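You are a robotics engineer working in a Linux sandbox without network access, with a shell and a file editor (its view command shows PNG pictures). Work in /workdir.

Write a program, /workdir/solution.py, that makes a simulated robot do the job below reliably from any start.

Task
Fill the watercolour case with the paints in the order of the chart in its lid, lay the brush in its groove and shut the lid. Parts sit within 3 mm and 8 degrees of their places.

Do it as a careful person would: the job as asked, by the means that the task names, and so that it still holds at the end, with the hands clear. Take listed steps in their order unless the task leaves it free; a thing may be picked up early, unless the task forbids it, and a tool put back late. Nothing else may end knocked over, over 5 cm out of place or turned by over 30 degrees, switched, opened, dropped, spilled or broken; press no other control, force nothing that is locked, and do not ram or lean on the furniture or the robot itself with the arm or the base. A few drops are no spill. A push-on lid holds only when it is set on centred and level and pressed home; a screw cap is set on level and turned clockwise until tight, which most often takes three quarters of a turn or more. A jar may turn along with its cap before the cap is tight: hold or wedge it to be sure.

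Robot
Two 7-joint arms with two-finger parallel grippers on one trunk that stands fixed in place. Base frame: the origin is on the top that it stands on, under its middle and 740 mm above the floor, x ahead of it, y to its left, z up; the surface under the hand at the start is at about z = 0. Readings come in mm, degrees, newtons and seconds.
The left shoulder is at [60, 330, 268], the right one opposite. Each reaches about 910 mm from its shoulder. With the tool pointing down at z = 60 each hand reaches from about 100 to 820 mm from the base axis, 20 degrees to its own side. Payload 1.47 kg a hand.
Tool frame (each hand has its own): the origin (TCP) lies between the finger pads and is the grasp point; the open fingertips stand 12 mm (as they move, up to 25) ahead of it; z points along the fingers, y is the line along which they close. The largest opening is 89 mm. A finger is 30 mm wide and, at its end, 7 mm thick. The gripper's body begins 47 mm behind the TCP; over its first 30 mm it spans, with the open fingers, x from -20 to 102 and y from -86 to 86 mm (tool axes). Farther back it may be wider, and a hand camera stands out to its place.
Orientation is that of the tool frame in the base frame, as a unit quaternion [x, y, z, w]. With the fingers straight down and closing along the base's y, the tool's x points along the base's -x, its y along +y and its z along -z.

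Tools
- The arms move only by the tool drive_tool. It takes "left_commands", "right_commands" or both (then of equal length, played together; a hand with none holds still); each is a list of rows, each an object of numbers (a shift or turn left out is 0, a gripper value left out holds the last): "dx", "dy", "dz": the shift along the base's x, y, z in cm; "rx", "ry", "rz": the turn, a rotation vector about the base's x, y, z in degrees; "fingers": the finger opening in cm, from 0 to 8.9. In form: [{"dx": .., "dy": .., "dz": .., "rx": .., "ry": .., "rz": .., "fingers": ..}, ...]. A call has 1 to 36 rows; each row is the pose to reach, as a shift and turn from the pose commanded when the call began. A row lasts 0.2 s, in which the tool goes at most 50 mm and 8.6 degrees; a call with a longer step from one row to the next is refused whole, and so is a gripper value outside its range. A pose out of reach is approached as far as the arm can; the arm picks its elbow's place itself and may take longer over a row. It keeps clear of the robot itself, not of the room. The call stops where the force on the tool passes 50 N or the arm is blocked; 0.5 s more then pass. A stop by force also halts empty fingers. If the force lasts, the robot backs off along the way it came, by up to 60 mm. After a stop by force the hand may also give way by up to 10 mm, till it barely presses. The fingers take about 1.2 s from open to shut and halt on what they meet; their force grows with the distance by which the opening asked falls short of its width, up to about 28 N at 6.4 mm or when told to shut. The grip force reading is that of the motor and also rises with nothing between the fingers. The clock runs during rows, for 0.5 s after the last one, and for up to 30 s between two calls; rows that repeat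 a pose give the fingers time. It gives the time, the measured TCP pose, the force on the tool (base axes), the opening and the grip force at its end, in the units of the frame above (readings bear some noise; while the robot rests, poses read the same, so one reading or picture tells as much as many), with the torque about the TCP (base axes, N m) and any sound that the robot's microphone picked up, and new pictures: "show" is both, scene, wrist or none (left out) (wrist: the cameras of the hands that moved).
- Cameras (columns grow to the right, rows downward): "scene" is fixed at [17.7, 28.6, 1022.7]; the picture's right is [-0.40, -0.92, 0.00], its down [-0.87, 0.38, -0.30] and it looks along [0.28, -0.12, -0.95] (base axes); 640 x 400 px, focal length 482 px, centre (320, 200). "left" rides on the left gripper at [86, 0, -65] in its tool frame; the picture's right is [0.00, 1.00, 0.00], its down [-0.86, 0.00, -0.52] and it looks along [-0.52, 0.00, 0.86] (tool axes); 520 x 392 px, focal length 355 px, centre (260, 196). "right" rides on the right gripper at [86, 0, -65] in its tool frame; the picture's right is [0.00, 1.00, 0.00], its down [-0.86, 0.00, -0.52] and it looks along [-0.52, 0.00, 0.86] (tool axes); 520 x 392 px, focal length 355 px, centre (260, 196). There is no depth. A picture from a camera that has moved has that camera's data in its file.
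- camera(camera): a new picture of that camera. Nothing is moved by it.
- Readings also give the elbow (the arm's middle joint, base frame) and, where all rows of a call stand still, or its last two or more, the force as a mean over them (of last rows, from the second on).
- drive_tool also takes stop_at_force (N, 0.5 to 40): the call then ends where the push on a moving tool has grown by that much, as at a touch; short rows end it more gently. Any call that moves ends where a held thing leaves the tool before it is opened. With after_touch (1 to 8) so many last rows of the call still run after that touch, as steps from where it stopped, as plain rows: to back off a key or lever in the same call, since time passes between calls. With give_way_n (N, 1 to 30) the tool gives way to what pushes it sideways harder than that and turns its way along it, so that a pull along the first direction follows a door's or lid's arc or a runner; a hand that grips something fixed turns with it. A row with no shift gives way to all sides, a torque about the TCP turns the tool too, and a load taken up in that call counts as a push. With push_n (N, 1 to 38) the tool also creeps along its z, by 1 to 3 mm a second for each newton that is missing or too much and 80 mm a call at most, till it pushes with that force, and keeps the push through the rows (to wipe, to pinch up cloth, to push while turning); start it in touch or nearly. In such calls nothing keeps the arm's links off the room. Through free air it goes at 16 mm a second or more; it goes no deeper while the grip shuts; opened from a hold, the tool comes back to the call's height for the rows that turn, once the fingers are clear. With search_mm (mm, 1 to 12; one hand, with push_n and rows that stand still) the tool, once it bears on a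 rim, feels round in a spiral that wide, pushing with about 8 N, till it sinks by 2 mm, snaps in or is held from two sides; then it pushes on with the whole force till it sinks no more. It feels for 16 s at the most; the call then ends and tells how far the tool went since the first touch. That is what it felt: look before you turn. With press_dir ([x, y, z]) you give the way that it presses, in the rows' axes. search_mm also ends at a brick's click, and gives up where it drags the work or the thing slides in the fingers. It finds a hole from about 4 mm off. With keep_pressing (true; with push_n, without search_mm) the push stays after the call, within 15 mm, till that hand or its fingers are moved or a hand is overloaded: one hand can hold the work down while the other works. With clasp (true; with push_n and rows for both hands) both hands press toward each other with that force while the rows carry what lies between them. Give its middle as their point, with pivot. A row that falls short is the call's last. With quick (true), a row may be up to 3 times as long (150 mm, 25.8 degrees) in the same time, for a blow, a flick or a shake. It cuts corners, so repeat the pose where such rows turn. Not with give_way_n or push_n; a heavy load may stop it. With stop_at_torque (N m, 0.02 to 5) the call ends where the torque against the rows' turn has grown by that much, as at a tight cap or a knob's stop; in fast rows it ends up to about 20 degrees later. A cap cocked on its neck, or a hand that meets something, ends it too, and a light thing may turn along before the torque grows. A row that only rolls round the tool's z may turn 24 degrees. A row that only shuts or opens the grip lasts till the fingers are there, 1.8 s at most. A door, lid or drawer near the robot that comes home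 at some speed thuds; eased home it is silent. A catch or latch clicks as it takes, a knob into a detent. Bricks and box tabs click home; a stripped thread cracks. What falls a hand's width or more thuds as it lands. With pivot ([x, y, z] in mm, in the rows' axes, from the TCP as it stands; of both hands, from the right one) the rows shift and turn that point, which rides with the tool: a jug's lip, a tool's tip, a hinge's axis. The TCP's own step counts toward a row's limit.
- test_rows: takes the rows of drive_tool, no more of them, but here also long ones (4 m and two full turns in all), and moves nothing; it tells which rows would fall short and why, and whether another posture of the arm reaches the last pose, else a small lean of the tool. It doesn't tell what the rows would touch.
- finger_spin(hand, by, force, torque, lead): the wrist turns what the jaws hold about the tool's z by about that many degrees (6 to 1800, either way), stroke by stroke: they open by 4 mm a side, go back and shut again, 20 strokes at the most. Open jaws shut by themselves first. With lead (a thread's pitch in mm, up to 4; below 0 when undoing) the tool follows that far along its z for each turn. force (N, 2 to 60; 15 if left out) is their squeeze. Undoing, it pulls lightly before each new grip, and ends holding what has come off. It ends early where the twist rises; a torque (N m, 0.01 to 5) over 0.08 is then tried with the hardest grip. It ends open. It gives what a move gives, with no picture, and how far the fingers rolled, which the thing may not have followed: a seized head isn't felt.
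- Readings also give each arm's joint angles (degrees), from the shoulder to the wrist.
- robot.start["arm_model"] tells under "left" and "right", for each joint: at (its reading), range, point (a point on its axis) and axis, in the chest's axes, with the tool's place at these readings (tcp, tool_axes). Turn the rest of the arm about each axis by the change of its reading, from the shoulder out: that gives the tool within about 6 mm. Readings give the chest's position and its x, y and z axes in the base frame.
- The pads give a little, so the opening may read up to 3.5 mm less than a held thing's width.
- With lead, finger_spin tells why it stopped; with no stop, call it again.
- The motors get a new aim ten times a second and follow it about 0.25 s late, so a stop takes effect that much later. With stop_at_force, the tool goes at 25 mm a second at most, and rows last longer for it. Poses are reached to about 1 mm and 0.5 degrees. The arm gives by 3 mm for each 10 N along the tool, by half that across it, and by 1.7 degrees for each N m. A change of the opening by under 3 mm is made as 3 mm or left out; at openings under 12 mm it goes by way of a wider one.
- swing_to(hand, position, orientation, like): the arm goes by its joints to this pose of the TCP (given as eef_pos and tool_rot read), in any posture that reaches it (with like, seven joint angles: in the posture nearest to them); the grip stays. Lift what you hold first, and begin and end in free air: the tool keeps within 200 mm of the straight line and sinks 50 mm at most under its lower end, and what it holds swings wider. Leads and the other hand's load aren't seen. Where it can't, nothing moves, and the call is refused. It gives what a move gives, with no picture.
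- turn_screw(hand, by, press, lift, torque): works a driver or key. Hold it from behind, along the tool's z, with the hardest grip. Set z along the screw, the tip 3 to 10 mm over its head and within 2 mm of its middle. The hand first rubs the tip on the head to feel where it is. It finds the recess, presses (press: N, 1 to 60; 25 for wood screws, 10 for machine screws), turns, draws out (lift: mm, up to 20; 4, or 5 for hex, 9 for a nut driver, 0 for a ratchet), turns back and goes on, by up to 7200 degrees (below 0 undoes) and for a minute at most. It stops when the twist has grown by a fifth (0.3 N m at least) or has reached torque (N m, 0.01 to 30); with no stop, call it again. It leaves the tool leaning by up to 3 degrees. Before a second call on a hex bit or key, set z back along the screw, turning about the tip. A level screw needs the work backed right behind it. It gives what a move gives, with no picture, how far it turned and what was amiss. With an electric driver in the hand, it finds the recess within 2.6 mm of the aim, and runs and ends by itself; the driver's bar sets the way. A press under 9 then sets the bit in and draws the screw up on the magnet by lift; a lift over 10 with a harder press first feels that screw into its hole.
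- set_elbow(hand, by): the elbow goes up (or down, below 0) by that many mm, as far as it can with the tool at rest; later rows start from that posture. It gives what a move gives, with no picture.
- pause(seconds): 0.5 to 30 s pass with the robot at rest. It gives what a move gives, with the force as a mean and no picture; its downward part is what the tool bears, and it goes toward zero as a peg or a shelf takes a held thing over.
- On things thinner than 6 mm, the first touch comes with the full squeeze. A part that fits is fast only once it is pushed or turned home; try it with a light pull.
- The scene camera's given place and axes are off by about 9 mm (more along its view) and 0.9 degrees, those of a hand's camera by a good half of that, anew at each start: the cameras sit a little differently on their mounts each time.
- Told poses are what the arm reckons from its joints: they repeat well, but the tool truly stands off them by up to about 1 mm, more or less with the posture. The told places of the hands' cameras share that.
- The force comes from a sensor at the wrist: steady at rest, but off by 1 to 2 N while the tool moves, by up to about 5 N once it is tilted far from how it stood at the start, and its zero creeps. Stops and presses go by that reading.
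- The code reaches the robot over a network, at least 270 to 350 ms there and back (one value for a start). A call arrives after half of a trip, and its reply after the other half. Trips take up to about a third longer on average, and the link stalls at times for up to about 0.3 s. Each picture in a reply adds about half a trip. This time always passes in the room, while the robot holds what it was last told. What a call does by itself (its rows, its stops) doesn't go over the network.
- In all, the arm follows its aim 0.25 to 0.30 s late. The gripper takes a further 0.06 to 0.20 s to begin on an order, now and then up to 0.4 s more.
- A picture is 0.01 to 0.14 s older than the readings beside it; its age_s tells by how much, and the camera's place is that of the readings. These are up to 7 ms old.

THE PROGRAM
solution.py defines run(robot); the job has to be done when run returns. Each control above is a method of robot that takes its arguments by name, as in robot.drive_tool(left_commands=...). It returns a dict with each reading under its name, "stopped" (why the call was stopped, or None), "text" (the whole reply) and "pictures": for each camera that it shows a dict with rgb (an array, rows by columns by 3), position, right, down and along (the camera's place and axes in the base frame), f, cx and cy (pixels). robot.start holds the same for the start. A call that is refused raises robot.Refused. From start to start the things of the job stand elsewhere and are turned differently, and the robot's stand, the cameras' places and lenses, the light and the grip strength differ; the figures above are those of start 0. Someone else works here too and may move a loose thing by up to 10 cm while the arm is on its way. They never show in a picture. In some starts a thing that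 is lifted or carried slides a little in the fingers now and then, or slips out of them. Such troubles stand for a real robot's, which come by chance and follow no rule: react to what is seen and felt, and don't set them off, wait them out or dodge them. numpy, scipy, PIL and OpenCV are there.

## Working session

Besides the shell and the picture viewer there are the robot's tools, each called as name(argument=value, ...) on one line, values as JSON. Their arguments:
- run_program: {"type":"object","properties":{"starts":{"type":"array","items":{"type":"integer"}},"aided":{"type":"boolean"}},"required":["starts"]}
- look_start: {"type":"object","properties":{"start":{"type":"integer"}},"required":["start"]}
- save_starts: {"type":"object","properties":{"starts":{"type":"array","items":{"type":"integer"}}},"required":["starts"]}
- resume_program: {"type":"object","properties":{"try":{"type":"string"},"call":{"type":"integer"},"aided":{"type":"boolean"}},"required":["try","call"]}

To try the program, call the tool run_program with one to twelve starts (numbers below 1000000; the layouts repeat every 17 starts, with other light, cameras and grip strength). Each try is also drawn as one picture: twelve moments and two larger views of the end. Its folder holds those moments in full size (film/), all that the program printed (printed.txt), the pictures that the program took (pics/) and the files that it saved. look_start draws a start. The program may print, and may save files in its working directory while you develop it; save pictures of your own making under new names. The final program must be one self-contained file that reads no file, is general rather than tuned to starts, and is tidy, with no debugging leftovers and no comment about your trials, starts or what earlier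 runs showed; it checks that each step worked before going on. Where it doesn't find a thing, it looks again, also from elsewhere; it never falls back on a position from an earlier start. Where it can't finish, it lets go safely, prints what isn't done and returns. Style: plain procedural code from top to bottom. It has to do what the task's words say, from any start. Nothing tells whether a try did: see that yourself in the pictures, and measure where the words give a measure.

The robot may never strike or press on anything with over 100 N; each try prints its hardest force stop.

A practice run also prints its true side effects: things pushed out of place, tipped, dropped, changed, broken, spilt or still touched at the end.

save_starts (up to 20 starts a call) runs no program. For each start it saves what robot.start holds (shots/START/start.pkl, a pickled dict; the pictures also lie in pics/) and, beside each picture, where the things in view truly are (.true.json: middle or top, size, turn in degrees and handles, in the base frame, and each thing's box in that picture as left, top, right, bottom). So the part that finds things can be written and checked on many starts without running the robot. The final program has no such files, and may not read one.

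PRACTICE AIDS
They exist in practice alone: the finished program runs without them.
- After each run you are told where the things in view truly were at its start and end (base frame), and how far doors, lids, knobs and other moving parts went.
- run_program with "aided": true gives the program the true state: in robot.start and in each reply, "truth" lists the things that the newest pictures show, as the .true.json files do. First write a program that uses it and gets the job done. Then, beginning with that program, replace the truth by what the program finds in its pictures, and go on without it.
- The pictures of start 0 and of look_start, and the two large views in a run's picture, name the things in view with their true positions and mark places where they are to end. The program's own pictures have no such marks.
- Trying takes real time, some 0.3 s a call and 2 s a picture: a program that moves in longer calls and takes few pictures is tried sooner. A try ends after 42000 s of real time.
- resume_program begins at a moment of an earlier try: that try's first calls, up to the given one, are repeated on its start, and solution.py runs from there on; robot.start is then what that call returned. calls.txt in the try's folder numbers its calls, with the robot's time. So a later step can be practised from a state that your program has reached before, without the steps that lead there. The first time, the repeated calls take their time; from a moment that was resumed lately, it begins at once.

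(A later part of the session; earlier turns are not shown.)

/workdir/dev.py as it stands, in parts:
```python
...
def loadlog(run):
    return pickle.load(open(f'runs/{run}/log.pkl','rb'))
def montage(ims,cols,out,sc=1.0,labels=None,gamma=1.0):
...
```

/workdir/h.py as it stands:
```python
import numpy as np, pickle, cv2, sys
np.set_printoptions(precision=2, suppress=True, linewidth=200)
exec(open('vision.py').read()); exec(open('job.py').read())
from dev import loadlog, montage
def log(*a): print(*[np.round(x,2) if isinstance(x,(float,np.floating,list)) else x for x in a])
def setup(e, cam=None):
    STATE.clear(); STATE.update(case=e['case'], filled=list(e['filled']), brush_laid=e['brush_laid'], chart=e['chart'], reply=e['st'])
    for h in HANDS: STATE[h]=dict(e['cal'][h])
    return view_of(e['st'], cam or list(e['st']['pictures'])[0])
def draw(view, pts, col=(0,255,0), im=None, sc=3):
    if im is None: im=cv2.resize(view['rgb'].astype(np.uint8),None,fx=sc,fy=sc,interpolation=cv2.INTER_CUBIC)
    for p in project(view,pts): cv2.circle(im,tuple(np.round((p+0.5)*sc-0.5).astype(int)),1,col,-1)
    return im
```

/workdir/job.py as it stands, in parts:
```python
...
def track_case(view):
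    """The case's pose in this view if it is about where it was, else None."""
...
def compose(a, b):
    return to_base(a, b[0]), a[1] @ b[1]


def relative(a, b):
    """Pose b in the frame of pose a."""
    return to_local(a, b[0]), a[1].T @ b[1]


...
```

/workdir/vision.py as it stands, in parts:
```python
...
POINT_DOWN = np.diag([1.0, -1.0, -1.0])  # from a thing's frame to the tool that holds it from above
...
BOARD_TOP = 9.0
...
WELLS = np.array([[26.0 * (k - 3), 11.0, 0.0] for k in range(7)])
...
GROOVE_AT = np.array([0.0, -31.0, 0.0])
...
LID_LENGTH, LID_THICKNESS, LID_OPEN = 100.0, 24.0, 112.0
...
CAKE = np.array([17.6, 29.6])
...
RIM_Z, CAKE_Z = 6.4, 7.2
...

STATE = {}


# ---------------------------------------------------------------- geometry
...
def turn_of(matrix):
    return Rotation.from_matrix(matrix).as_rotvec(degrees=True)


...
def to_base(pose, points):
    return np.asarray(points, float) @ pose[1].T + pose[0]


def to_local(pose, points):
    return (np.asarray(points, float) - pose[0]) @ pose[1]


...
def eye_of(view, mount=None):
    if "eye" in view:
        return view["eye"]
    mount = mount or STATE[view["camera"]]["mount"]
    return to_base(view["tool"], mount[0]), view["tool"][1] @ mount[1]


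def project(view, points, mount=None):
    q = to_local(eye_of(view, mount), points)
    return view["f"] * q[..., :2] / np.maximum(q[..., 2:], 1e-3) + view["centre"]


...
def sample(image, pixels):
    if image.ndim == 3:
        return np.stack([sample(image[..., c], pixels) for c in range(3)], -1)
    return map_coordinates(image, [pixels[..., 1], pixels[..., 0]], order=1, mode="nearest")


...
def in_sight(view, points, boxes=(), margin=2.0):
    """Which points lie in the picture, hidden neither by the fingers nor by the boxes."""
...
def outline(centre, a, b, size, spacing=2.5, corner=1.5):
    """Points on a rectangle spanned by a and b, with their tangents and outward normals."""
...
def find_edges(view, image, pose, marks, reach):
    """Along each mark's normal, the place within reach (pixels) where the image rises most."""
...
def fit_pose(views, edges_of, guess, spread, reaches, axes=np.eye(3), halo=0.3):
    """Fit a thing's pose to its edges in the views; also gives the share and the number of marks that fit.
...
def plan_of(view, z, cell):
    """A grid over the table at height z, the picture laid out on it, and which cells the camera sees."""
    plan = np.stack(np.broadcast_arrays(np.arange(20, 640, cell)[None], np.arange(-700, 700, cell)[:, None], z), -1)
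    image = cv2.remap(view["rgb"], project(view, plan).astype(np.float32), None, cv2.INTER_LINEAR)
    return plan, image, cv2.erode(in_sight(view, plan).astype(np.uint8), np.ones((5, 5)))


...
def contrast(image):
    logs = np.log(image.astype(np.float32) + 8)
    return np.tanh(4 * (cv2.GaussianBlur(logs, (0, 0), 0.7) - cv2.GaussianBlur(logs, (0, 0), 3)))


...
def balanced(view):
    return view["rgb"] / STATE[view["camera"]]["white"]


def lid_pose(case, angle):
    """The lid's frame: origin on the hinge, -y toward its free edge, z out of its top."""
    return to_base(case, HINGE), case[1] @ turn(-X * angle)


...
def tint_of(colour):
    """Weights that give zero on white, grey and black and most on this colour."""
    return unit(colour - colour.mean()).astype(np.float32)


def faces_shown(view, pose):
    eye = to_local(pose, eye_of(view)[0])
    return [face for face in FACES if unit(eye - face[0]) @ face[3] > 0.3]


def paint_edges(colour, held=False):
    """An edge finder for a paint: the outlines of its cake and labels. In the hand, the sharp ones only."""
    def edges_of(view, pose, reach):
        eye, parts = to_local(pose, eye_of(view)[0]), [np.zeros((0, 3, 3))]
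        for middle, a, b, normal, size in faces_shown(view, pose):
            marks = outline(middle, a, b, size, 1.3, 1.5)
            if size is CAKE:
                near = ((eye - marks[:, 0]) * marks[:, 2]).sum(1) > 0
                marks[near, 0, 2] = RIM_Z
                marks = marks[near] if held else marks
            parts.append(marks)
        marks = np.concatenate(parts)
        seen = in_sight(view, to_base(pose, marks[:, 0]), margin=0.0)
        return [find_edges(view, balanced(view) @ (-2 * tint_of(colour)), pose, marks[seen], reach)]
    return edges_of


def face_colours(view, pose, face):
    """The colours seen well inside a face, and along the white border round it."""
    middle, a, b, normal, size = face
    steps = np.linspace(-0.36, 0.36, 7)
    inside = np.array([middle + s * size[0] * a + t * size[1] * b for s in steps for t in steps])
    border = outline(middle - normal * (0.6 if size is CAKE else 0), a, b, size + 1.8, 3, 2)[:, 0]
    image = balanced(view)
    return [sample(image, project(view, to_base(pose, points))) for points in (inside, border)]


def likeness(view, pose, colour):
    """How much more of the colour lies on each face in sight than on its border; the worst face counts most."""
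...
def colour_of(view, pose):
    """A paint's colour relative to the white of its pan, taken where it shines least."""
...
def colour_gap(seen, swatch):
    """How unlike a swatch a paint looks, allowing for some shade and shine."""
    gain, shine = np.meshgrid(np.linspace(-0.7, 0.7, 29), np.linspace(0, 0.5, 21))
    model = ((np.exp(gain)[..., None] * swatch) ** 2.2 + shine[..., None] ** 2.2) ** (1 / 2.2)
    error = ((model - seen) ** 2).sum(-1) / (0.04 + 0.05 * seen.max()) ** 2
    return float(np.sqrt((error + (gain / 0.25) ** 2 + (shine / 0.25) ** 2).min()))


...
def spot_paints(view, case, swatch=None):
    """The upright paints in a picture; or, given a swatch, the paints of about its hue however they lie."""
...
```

View /workdir/v/a.png

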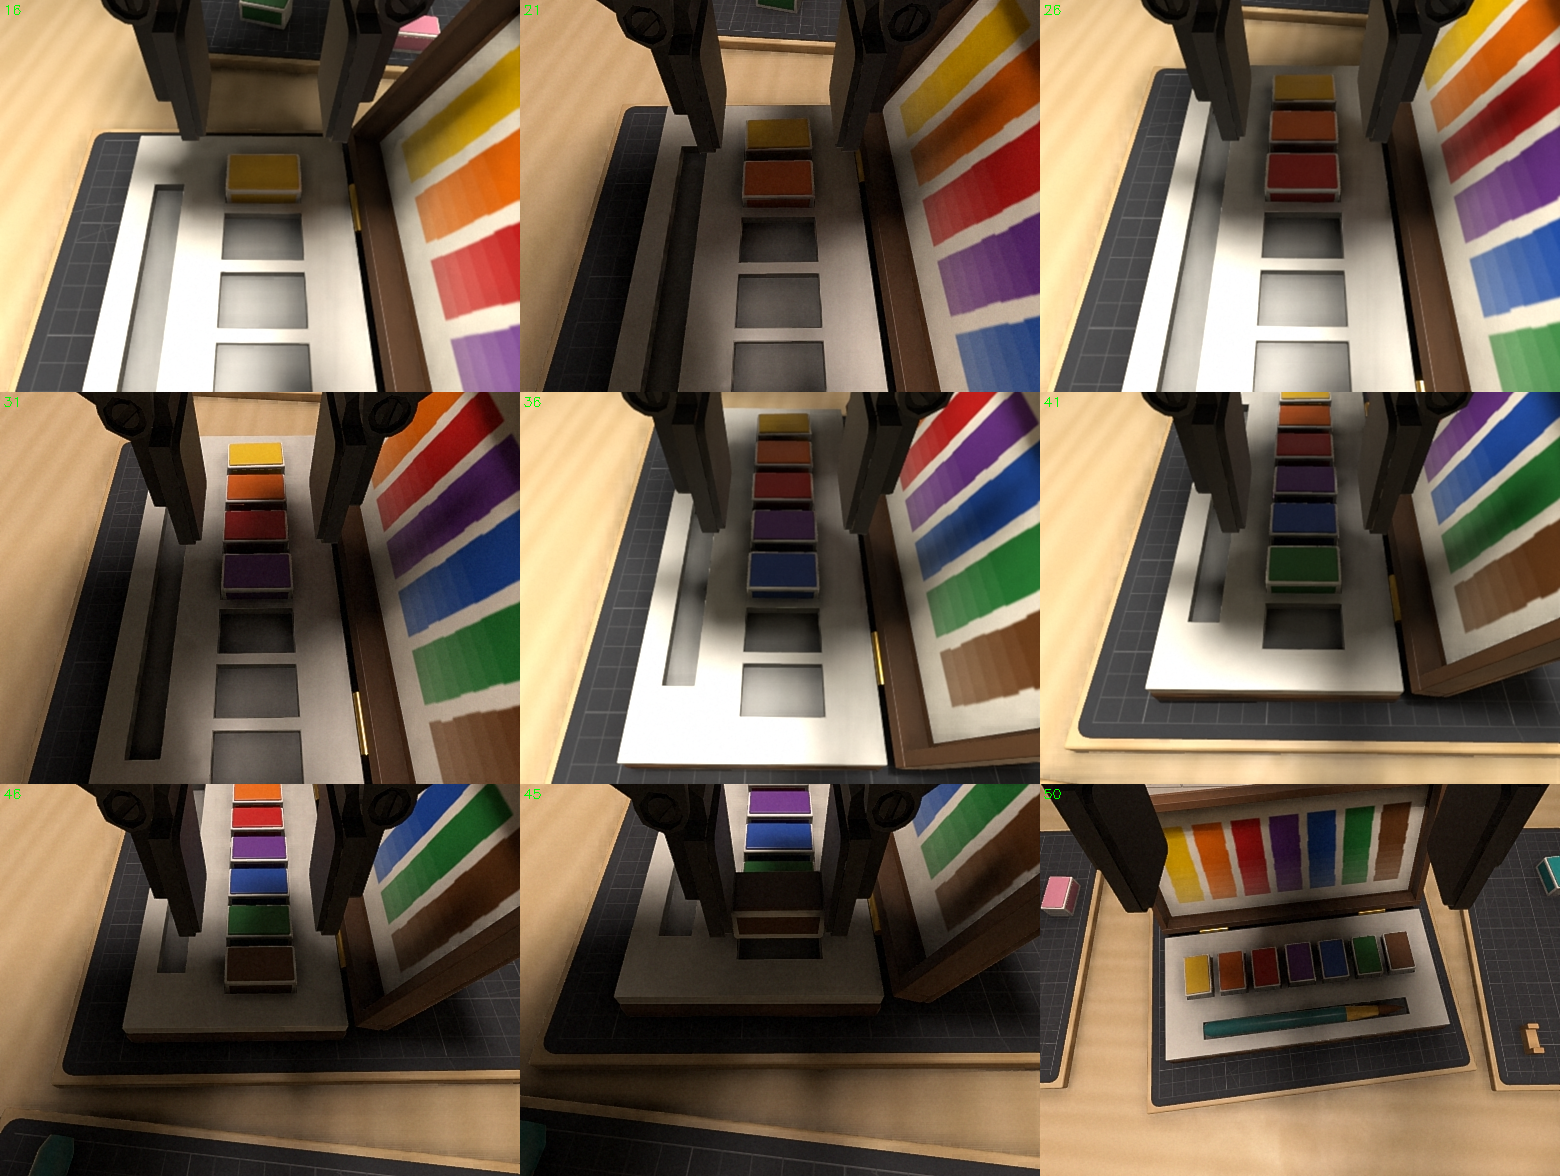

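```bash
cd /workdir; cat > t10.py <<'E'
exec(open('/workdir/h.py').read())
_log=log
def log(*a): pass
L=loadlog('005_start1')
def edges2(colour, beta, faces):
    def edges_of(view, pose, reach):
        eye, parts = to_local(pose, eye_of(view)[0]), [np.zeros((0, 3, 3))]
        for middle, a, b, normal, size in faces_shown(view, pose):
            marks = outline(middle, a, b, size, 1.3, 1.5)
            if size is CAKE:
                near = ((eye - marks[:, 0]) * marks[:, 2]).sum(1) > 0
                marks[near, 0, 2] = RIM_Z
                marks = marks[near] if faces=='held' else marks
            elif faces=='cake': continue
            parts.append(marks)
        marks = np.concatenate(parts)
        seen = in_sight(view, to_base(pose, marks[:, 0]), margin=0.0)
        return [find_edges(view, balanced(view) @ (-2 * tint_of(colour)+beta/3), pose, marks[seen], reach)]
    return edges_of
for k,i in enumerate((16,21,26,31,36,41,46)):
    v=setup(L[i]); STATE['filled'].append(k); case=track_case(v)
    seat=compose(case,(WELLS[k]+Z*2.5,np.eye(3)))
    for beta in (0,0.4,1):
        p,sh,c=fit_pose([v],edges2(STATE['chart'][k],beta,'cake'),seat,[3,3,0.3,0.5,0.5,3],(5,3,2))
        r=relative(seat,p); _log('seat',k,beta,r[0],turn_of(r[1]),sh,c,likeness(v,p,STATE['chart'][k]), colour_gap(colour_of(v,p),STATE['chart'][k]))
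for k,i in enumerate((15,20,25,30,35,40,45)):
    v=setup(L[i]); tool=v['tool']
    for beta in (0,0.4,1):
        p,sh,c=fit_pose([v],edges2(STATE['chart'][k],beta,'held'),compose(tool,(Z*24,POINT_DOWN)),[3, 1, 3, 0.2, 8, 0.3],(5,3,2),tool[1],halo=0.05)
        r=relative(tool,p); _log('held',k,beta,r[0],turn_of(r[1]@POINT_DOWN),sh,c)
v=setup(L[50]); case=track_case(v)
for k in range(7):
    seat=compose(case,(WELLS[k]+Z*2.5,np.eye(3)))
    for beta in (0,0.4,1):
        p,sh,c=fit_pose([v],edges2(STATE['chart'][k],beta,'cake'),seat,[3,3,0.3,0.5,0.5,3],(4,2))
        r=relative(seat,p); _log('far',k,beta,r[0],turn_of(r[1]),sh,c,likeness(v,p,STATE['chart'][k]), colour_gap(colour_of(v,p),STATE['chart'][k]))
seat=compose(case,(GROOVE_AT+Z*0.4,np.eye(3)))
p,sh,c=fit_pose([v],brush_edges,seat,[5,3,0.5,1e-3,0.5,2],(6,3,2),seat[1],halo=1.0); r=relative(seat,p); _log('brush',r[0],turn_of(r[1]),sh,c)
E
python3 t10.py
```

```text
seat 0 0 [ 0.18  0.24 -0.  ] [-0.02 -0.22  0.01] 1.0 70 0.56 0.71
seat 0 0.4 [0.24 0.25 0.  ] [-0.01 -0.28 -0.  ] 1.0 70 0.53 0.71
seat 0 1 [0.28 0.26 0.01] [-0.01 -0.31 -0.02] 1.0 70 0.51 0.71
seat 1 0 [0.34 0.19 0.03] [ 0.04 -0.22  0.12] 1.0 70 0.48 0.87
seat 1 0.4 [0.47 0.18 0.04] [ 0.03 -0.34  0.07] 1.0 70 0.45 0.91
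seat 1 1 [0.52 0.18 0.04] [ 0.03 -0.38  0.07] 1.0 70 0.43 0.86
seat 2 0 [ 0.17 -0.26 -0.03] [ 0.01 -0.19  0.23] 1.0 70 0.61 0.76
seat 2 0.4 [ 0.29 -0.25 -0.01] [ 0.01 -0.29  0.11] 1.0 70 0.53 0.76
seat 2 1 [ 0.35 -0.25 -0.01] [ 0.   -0.34  0.04] 1.0 70 0.48 0.76
seat 3 0 [ 0.61  0.55 -0.1 ] [ 0.01 -0.02 -0.36] 0.97 68 0.2 1.4
seat 3 0.4 [1.18 0.58 0.02] [ 0.   -0.4  -0.05] 1.0 70 0.15 1.26
seat 3 1 [1.21 0.58 0.03] [-0.01 -0.42 -0.09] 1.0 70 0.14 1.27
seat 4 0 [ 0.51 -0.03 -0.13] [0.01 0.08 0.34] 0.97 68 0.33 1.07
seat 4 0.4 [ 0.94  0.02 -0.04] [ 0.01 -0.26 -0.05] 1.0 70 0.24 1.01
seat 4 1 [ 1.04  0.02 -0.01] [-0.01 -0.34 -0.13] 1.0 70 0.23 1.01
seat 5 0 [ 1.06 -0.11 -0.06] [ 0.03 -0.24  0.14] 1.0 70 0.14 1.04
seat 5 0.4 [ 1.25 -0.11  0.  ] [ 0.03 -0.37  0.06] 1.0 70 0.12 1.06
seat 5 1 [ 1.28 -0.11  0.01] [ 0.02 -0.39  0.04] 1.0 70 0.11 1.04
seat 6 0 [0.56 0.19 0.03] [ 0.01 -0.23  0.03] 1.0 70 0.15 1.88
seat 6 0.4 [0.62 0.21 0.03] [ 0.01 -0.28  0.03] 1.0 70 0.14 1.89
seat 6 1 [0.64 0.21 0.03] [ 0.01 -0.29  0.02] 1.0 70 0.14 1.9
held 0 0 [ 0.02  0.13 23.73] [ 0.04 -0.98 -0.11] 1.0 76
held 0 0.4 [ 0.08  0.13 23.68] [ 0.04 -1.02 -0.11] 1.0 76
held 0 1 [ 0.12  0.12 23.63] [ 0.03 -1.21 -0.08] 1.0 76
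held 1 0 [ 0.03 -0.15 23.62] [ 0.04 -0.4  -0.11] 1.0 76
held 1 0.4 [ 0.1  -0.15 23.55] [ 0.03 -0.35 -0.08] 1.0 76
held 1 1 [ 0.15 -0.15 23.51] [ 0.03 -0.33 -0.07] 1.0 76
held 2 0 [-0.66  0.1  24.55] [ 0.08 -0.83 -0.2 ] 1.0 76
held 2 0.4 [-0.57  0.1  24.49] [ 0.09 -0.62 -0.21] 1.0 76
held 2 1 [-0.53  0.1  24.46] [ 0.08 -0.5  -0.21] 1.0 76
held 3 0 [-1.47 -0.14 25.49] [ 0.01 -0.99 -0.04] 0.91 69
held 3 0.4 [-0.49 -0.11 24.51] [-0.01 -0.29  0.02] 1.0 76
held 3 1 [-0.39 -0.12 24.4 ] [-0.01 -0.29  0.04] 1.0 76
held 4 0 [-1.42  0.13 25.17] [ 0.05 -1.56 -0.12] 1.0 76
held 4 0.4 [-0.78  0.14 24.64] [ 0.07 -0.88 -0.17] 1.0 76
held 4 1 [-0.65  0.14 24.53] [ 0.08 -0.73 -0.18] 1.0 76
held 5 0 [-0.84  0.11 24.56] [ 0.05 -0.94 -0.09] 1.0 76
held 5 0.4 [-0.41  0.14 24.23] [ 0.05 -0.47 -0.11] 1.0 76
held 5 1 [-0.32  0.14 24.16] [ 0.04 -0.39 -0.1 ] 1.0 76
held 6 0 [-0.05 -0.13 23.95] [-0.   -1.08  0.01] 0.92 70
held 6 0.4 [-0.09 -0.13 24.03] [ 0.01 -0.85 -0.01] 1.0 76
held 6 1 [-0.1  -0.13 24.06] [ 0.01 -0.79 -0.02] 1.0 76
far 0 0 [ 0.17 -0.21 -0.01] [ 0.01 -0.03  1.49] 1.0 70 0.71 0.74
far 0 0.4 [ 0.22 -0.23 -0.01] [ 0.01 -0.03  1.45] 1.0 70 0.71 0.74
far 0 1 [ 0.25 -0.24 -0.01] [ 0.02 -0.02  1.42] 1.0 70 0.7 0.73
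far 1 0 [ 0.02 -0.26 -0.01] [-0.   -0.01  0.34] 1.0 70 0.83 1.07
far 1 0.4 [ 0.06 -0.25 -0.  ] [ 0.02 -0.01  0.27] 1.0 70 0.83 1.15
far 1 1 [ 0.08 -0.24 -0.  ] [ 0.04 -0.01  0.23] 1.0 70 0.83 1.17
far 2 0 [-0.18 -0.74 -0.01] [-0.09  0.02  0.35] 1.0 70 0.87 0.54
far 2 0.4 [-0.16 -0.76 -0.02] [-0.07  0.02  0.33] 1.0 70 0.87 0.55
far 2 1 [-0.16 -0.78 -0.02] [-0.06  0.02  0.32] 1.0 70 0.87 0.55
far 3 0 [ 0.7   0.5  -0.02] [ 0.05 -0.    0.55] 0.89 62 0.33 1.41
far 3 0.4 [ 0.5   0.05 -0.02] [-0.1   0.    0.17] 1.0 70 0.33 1.41
far 3 1 [ 0.48  0.02 -0.02] [-0.11 -0.    0.14] 1.0 70 0.33 1.38
far 4 0 [ 1.04  0.18 -0.01] [-0.09  0.   -0.03] 0.86 60 0.55 0.89
far 4 0.4 [ 0.36 -0.43 -0.02] [-0.05  0.03 -0.25] 1.0 70 0.51 0.95
far 4 1 [ 0.32 -0.48 -0.02] [-0.06  0.01 -0.21] 1.0 70 0.51 0.96
far 5 0 [ 0.48 -0.49 -0.02] [-0.    0.06  0.44] 1.0 70 0.4 1.21
far 5 0.4 [ 0.37 -0.56 -0.01] [ 0.04  0.04 -0.06] 1.0 70 0.4 1.22
far 5 1 [ 0.36 -0.57 -0.01] [ 0.04  0.03 -0.08] 1.0 70 0.4 1.23
far 6 0 [-0.45 -0.25 -0.02] [-0.05 -0.01  0.09] 1.0 70 0.42 1.73
far 6 0.4 [-0.44 -0.24 -0.01] [-0.05 -0.01  0.06] 1.0 70 0.42 1.73
far 6 1 [-0.44 -0.24 -0.01] [-0.05 -0.01  0.05] 1.0 70 0.42 1.73
brush [-0.05 -0.33 -0.1 ] [ 0.    0.13 -0.5 ] 0.91 104
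```

```bash
cd /workdir; python3 - <<'E'
import re
s=open('vision.py').read()
old=s[s.index('def paint_edges('):s.index('def face_colours(')]
new='''def paint_edges(colour, where="loose"):
    """An edge finder for a paint: the outlines of cake and labels; "held", the sharp ones; "seated", the cake's."""
    def edges_of(view, pose, reach):
        eye, parts = to_local(pose, eye_of(view)[0]), [np.zeros((0, 3, 3))]
        for middle, a, b, normal, size in faces_shown(view, pose):
            marks = outline(middle, a, b, size, 1.3, 1.5)
            if size is CAKE:
                near = ((eye - marks[:, 0]) * marks[:, 2]).sum(1) > 0
                marks[near, 0, 2] = RIM_Z
                parts.append(marks[near] if where == "held" else marks)
            elif where != "seated":
                parts.append(marks)
        marks = np.concatenate(parts)
        seen = in_sight(view, to_base(pose, marks[:, 0]), margin=0.0)
        return [find_edges(view, balanced(view) @ (BETA / 3 - 2 * tint_of(colour)), pose, marks[seen], reach)]
    return edges_of


'''
s=s.replace(old,new).replace('STATE = {}\n','STATE = {}\nBETA = 1.0\n')
open('vision.py','w').write(s)
E
cat > t11.py <<'E'
exec(open('/workdir/h.py').read())
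import time
L=loadlog('005_start1')
for i in (10,11,12,13,17,18,27,28,32,33,37,38,42,43):
    v=setup(L[i])
    T=[t for t in L[i]['st']['truth'] if 'paint' in t['name']]
    for BETA in (0,0.5,1):
        t0=time.time(); P=spot_paints(v,STATE['case']); out=[]
        for p in P:
            t=min(T,key=lambda t:np.linalg.norm(np.array(t['centre'])-p['pose'][0]))
            out.append("%s %s %.0f"%(t['name'].split()[0],np.round(p['pose'][0]-t['centre'],1),p['worth']))
        print(i,BETA,"%.1fs"%(time.time()-t0),sorted(out))
E
python3 t11.py
```

```text
10 0 0.1s ['blue [ 0.9  0.3 -2.1] 26', 'green [ 0.6 -1.1 -1.3] 10', 'pink [ 0.9 -0.5 -0.8] 13', 'red [ 1.1  0.  -2.9] 59', 'yellow [ 0.5 -0.4 -3. ] 43']
10 0.5 0.1s ['blue [ 1.   0.5 -4.2] 31', 'green [ 0.6 -1.1 -2.7] 10', 'pink [ 1.9 -1.  -4.3] 13', 'red [ 1.3  0.  -3.6] 58', 'yellow [ 0.5 -0.4 -3.5] 43']
10 1 0.1s ['blue [ 0.9  0.5 -4.2] 31', 'green [ 0.6 -1.1 -2.8] 10', 'pink [ 2.2 -1.1 -5.2] 13', 'red [ 1.4  0.  -3.9] 58', 'yellow [ 0.5 -0.4 -3.9] 42']
11 0 0.1s ['brown [ 1.1  0.1 -2.6] 32', 'orange [ 0.5 -0.  -1.4] 39', 'purple [ 1.4 -0.4 -2.5] 19', 'teal [ 2.5  0.  -3. ] 34']
11 0.5 0.1s ['brown [ 1.2  0.1 -2.9] 32', 'orange [ 0.6  0.  -2. ] 39', 'purple [ 1.3 -0.4 -2.6] 18', 'teal [ 1.8 -0.1 -3.3] 35']
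11 1 0.1s ['brown [ 1.2  0.1 -3. ] 32', 'orange [ 0.7  0.1 -2.3] 38', 'purple [ 1.3 -0.4 -2.6] 18', 'teal [ 1.6 -0.2 -3.3] 34']
12 0 0.1s ['blue [ 1.7  1.6 -4. ] 47', 'yellow [ 0.3 -0.7 -0.6] 50']
12 0.5 0.1s ['blue [ 0.9  1.  -3.1] 50', 'yellow [ 0.3 -0.8 -0.3] 50']
12 1 0.1s ['blue [ 0.7  0.7 -2.8] 50', 'yellow [ 0.3 -0.9 -0.2] 50']
13 0 0.3s ['blue [-0.6 -0.5  0.1] 73', 'green [ 0.4 -0.9 -1.2] 11', 'yellow [ 0.2 -1.  -0.2] 63']
13 0.5 0.3s ['blue [-0.5 -0.2 -0.4] 72', 'green [ 0.6 -1.  -0.4] 11', 'yellow [ 0.2 -0.6 -1. ] 63']
13 1 0.3s ['blue [-0.3 -0.  -0.7] 67', 'green [ 0.6 -1.  -0.3] 11', 'yellow [ 0.2 -0.5 -1.2] 63']
17 0 0.1s ['brown [ 0.7 -0.  -1.6] 29', 'orange [ 0.5 -0.5  0.6] 56', 'teal [ 2.6  0.2 -4.9] 34']
17 0.5 0.1s ['brown [ 0.7  0.  -1.8] 29', 'orange [ 0.5 -0.5  0.5] 56', 'teal [ 0.5 -0.3 -1.1] 37']
17 1 0.1s ['brown [ 0.8  0.1 -1.9] 29', 'orange [ 0.5 -0.5  0.5] 56', 'teal [ 0.1 -0.4 -0.4] 37']
18 0 0.2s ['orange [ 0.5 -1.2  0.5] 90', 'teal [ 3.5  1.  -3.7] 25']
18 0.5 0.2s ['orange [ 0.6 -0.9  0. ] 90', 'teal [ 1.3 -0.2 -1.4] 27']
18 1 0.2s ['orange [ 0.6 -0.8 -0.1] 89', 'teal [ 1.  -0.4 -1.2] 26']
27 0 0.2s ['brown [ 0.1  3.3 -4.4] 33', 'purple [ 0.5 -0.1 -1.4] 27', 'teal [-0.1 -1.9  2.3] 38']
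27 0.5 0.2s ['brown [ 0.1  3.7 -4.8] 34', 'purple [ 0.4 -0.6  0.1] 27', 'teal [ 0.4  1.1 -3.2] 38']
27 1 0.2s ['brown [ 0.2  3.9 -5. ] 34', 'purple [ 0.4 -0.6  0.2] 27', 'teal [ 0.5  2.1 -4.8] 37']
28 0 0.3s ['brown [-0.2 -1.4  0.5] 10', 'purple [ 0.5  0.5 -1.3] 37', 'teal [ 0.1 -3.4  2.4] 50']
28 0.5 0.3s ['brown [-0.2 -1.   0.2] 10', 'purple [ 0.4 -0.3 -0.7] 39', 'teal [-0.  -1.5  0.6] 50']
28 1 0.3s ['brown [-0.2 -1.   0.1] 10', 'purple [ 0.4 -0.4 -0.6] 39', 'teal [ 0.3  0.2 -1.2] 30']
32 0 0.1s ['blue [-0.5  0.4 -3.5] 41']
32 0.5 0.1s ['blue [-0.4 -0.4 -1.3] 43']
32 1 0.1s ['blue [-0.4 -0.5 -0.9] 43']
33 0 0.1s ['blue [-0.4 -0.2 -0.2] 67']
33 0.5 0.1s ['blue [-0.4 -0.1 -0.7] 59']
33 1 0.1s ['blue [-0.4 -0.1 -0.7] 60']
37 0 0.1s ['green [ 0.4 -0.5 -1.6] 26', 'pink [ 0.9 -0.3 -1.2] 11']
37 0.5 0.1s ['green [ 0.4 -0.8 -0.8] 26', 'pink [ 0.9 -0.2 -1.8] 10']
37 1 0.1s ['green [ 0.4 -0.9 -0.7] 26', 'pink [ 0.9 -0.1 -1.9] 10']
38 0 0.1s ['green [ 0.3 -0.8 -0. ] 43']
38 0.5 0.1s ['green [ 0.4 -0.5 -0.7] 42']
38 1 0.1s ['green [ 0.4 -0.5 -0.8] 42']
42 0 0.2s ['blue [ 4.4 -6.4  5.8] 5', 'brown [ 0.4 -1.3  1. ] 32', 'red [0.7 3.6 6.6] 21']
42 0.5 0.2s ['blue [-0.1  1.9 -1.2] 4', 'brown [ 0.4 -1.2  0.6] 32', 'red [0.7 1.6 0.5] 10']
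42 1 0.2s ['brown [ 0.4 -1.2  0.5] 32', 'red [ 0.2  2.6 -0.1] 11']
43 0 0.1s ['teal [ 0.4 -0.3 -1.6] 26']
43 0.5 0.1s ['brown [ 0.4 -0.8 -0.6] 26', 'teal [ 0.6 -0.6 -0.2] 27']
43 1 0.1s ['brown [ 0.3 -0.7 -0.7] 25', 'teal [ 0.7 -0.7  0.1] 27']
```

```bash
cd /workdir; sed -i 's/(BETA \/ 3 - 2 \* tint_of(colour))/(1 \/ 3 - 2 * tint_of(colour))/; /^BETA/d' vision.py; cat > t12.py <<'E'
exec(open('/workdir/h.py').read())
L=loadlog('005_start1')
ims=[]
for i in (2,6):
    e=dict(L[i]); e['cal']=L[10]['cal']; e['case']=L[10]['case']; v=setup(e); case=e['case']
    image, lid = balanced(v), lid_pose(case, LID_OPEN)
    P=np.array([[(x,-up,15.5) for x in np.arange(-106,106,0.33)] for up in np.arange(100,0,-0.33)])
    ims.append(np.clip(sample(image,project(v,to_base(lid,P))),0,255))
    for k in (1,5,6):
      out=[]
      for up in range(30,92,6):
        points = [[(WELLS[k][0] + x, -u, 15.5) for x in np.arange(-17, 17.1, 0.5)] for u in (up-1,up,up+1)]
        rows = sample(image, project(v, to_base(lid, points)))
        paper = rows.min(2)
        white = (paper[:, :18].max(1) + paper[:, -18:].max(1)) / 2
        out.append(np.median((rows[:, 24:-24] / white[:, None, None]).reshape(-1, 3), 0))
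      print(i,k); print(np.array(out).T)
for i in (10,11):
    v=setup(L[i])
    vv=dict(v,rgb=cv2.medianBlur(v['rgb'].astype(np.uint8),5).astype(np.float32))
    plan,image,seen=plan_of(vv,BOARD_TOP,2.0)
    c=np.abs(contrast(image.max(2)))
    room=cv2.distanceTransform((seen*(c<0.4)).astype(np.uint8),cv2.DIST_L2,3)*2
    r,cc=np.unravel_index(room.argmax(),room.shape); print(plan[r,cc],room.max())
    sl=slice(*((330,580) if i==10 else (60,310)))
    ims.append(np.hstack([image[sl],np.repeat((c[sl]>0.4)[...,None],3,2)*255]))
montage(ims,2,'v/a.png',1.0)
E
python3 t12.py
```

```text
2 1
[[0.93 0.92 0.91 0.92 0.92 0.92 0.93 0.92 1.03 1.23 1.24]
 [0.6  0.56 0.51 0.47 0.44 0.44 0.45 0.44 0.45 1.13 1.14]
 [0.34 0.26 0.19 0.11 0.04 0.04 0.04 0.04 0.05 0.96 0.94]]
2 5
[[0.41 0.34 0.28 0.22 0.16 0.16 0.16 0.16 0.18 1.14 1.22]
 [0.68 0.63 0.6  0.56 0.52 0.52 0.51 0.51 0.51 1.07 1.11]
 [0.48 0.41 0.35 0.3  0.25 0.24 0.24 0.24 0.21 0.95 0.95]]
2 6
[[0.63 0.57 0.51 0.48 0.72 0.71 0.73 0.71 0.64 1.2  1.2 ]
 [0.51 0.44 0.37 0.32 0.45 0.45 0.45 0.45 0.36 1.11 1.11]
 [0.41 0.32 0.26 0.2  0.24 0.24 0.24 0.23 0.16 0.99 0.96]]
6 1
[[0.98 0.96 0.94 0.95 0.96 0.96 0.97 0.97 1.08 1.28 1.3 ]
 [0.63 0.56 0.5  0.47 0.44 0.44 0.44 0.44 0.43 1.14 1.13]
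 [0.36 0.25 0.17 0.1  0.03 0.02 0.02 0.03 0.02 0.94 0.91]]
6 5
[[0.43 0.34 0.26 0.2  0.16 0.15 0.15 0.15 0.15 1.21 1.3 ]
 [0.68 0.62 0.57 0.54 0.51 0.5  0.5  0.5  0.5  1.12 1.14]
 [0.46 0.38 0.31 0.26 0.22 0.22 0.21 0.22 0.17 0.97 0.94]]
6 6
[[0.87 0.85 0.84 0.77 0.71 0.69 0.73 0.72 0.65 1.57 1.53]
 [0.69 0.63 0.58 0.49 0.41 0.41 0.43 0.42 0.33 1.42 1.37]
 [0.53 0.44 0.37 0.28 0.21 0.2  0.21 0.2  0.1  1.2  1.11]]
[348. 296.   9.] 57.0472
[ 324. -508.    9.] 72.58002
```

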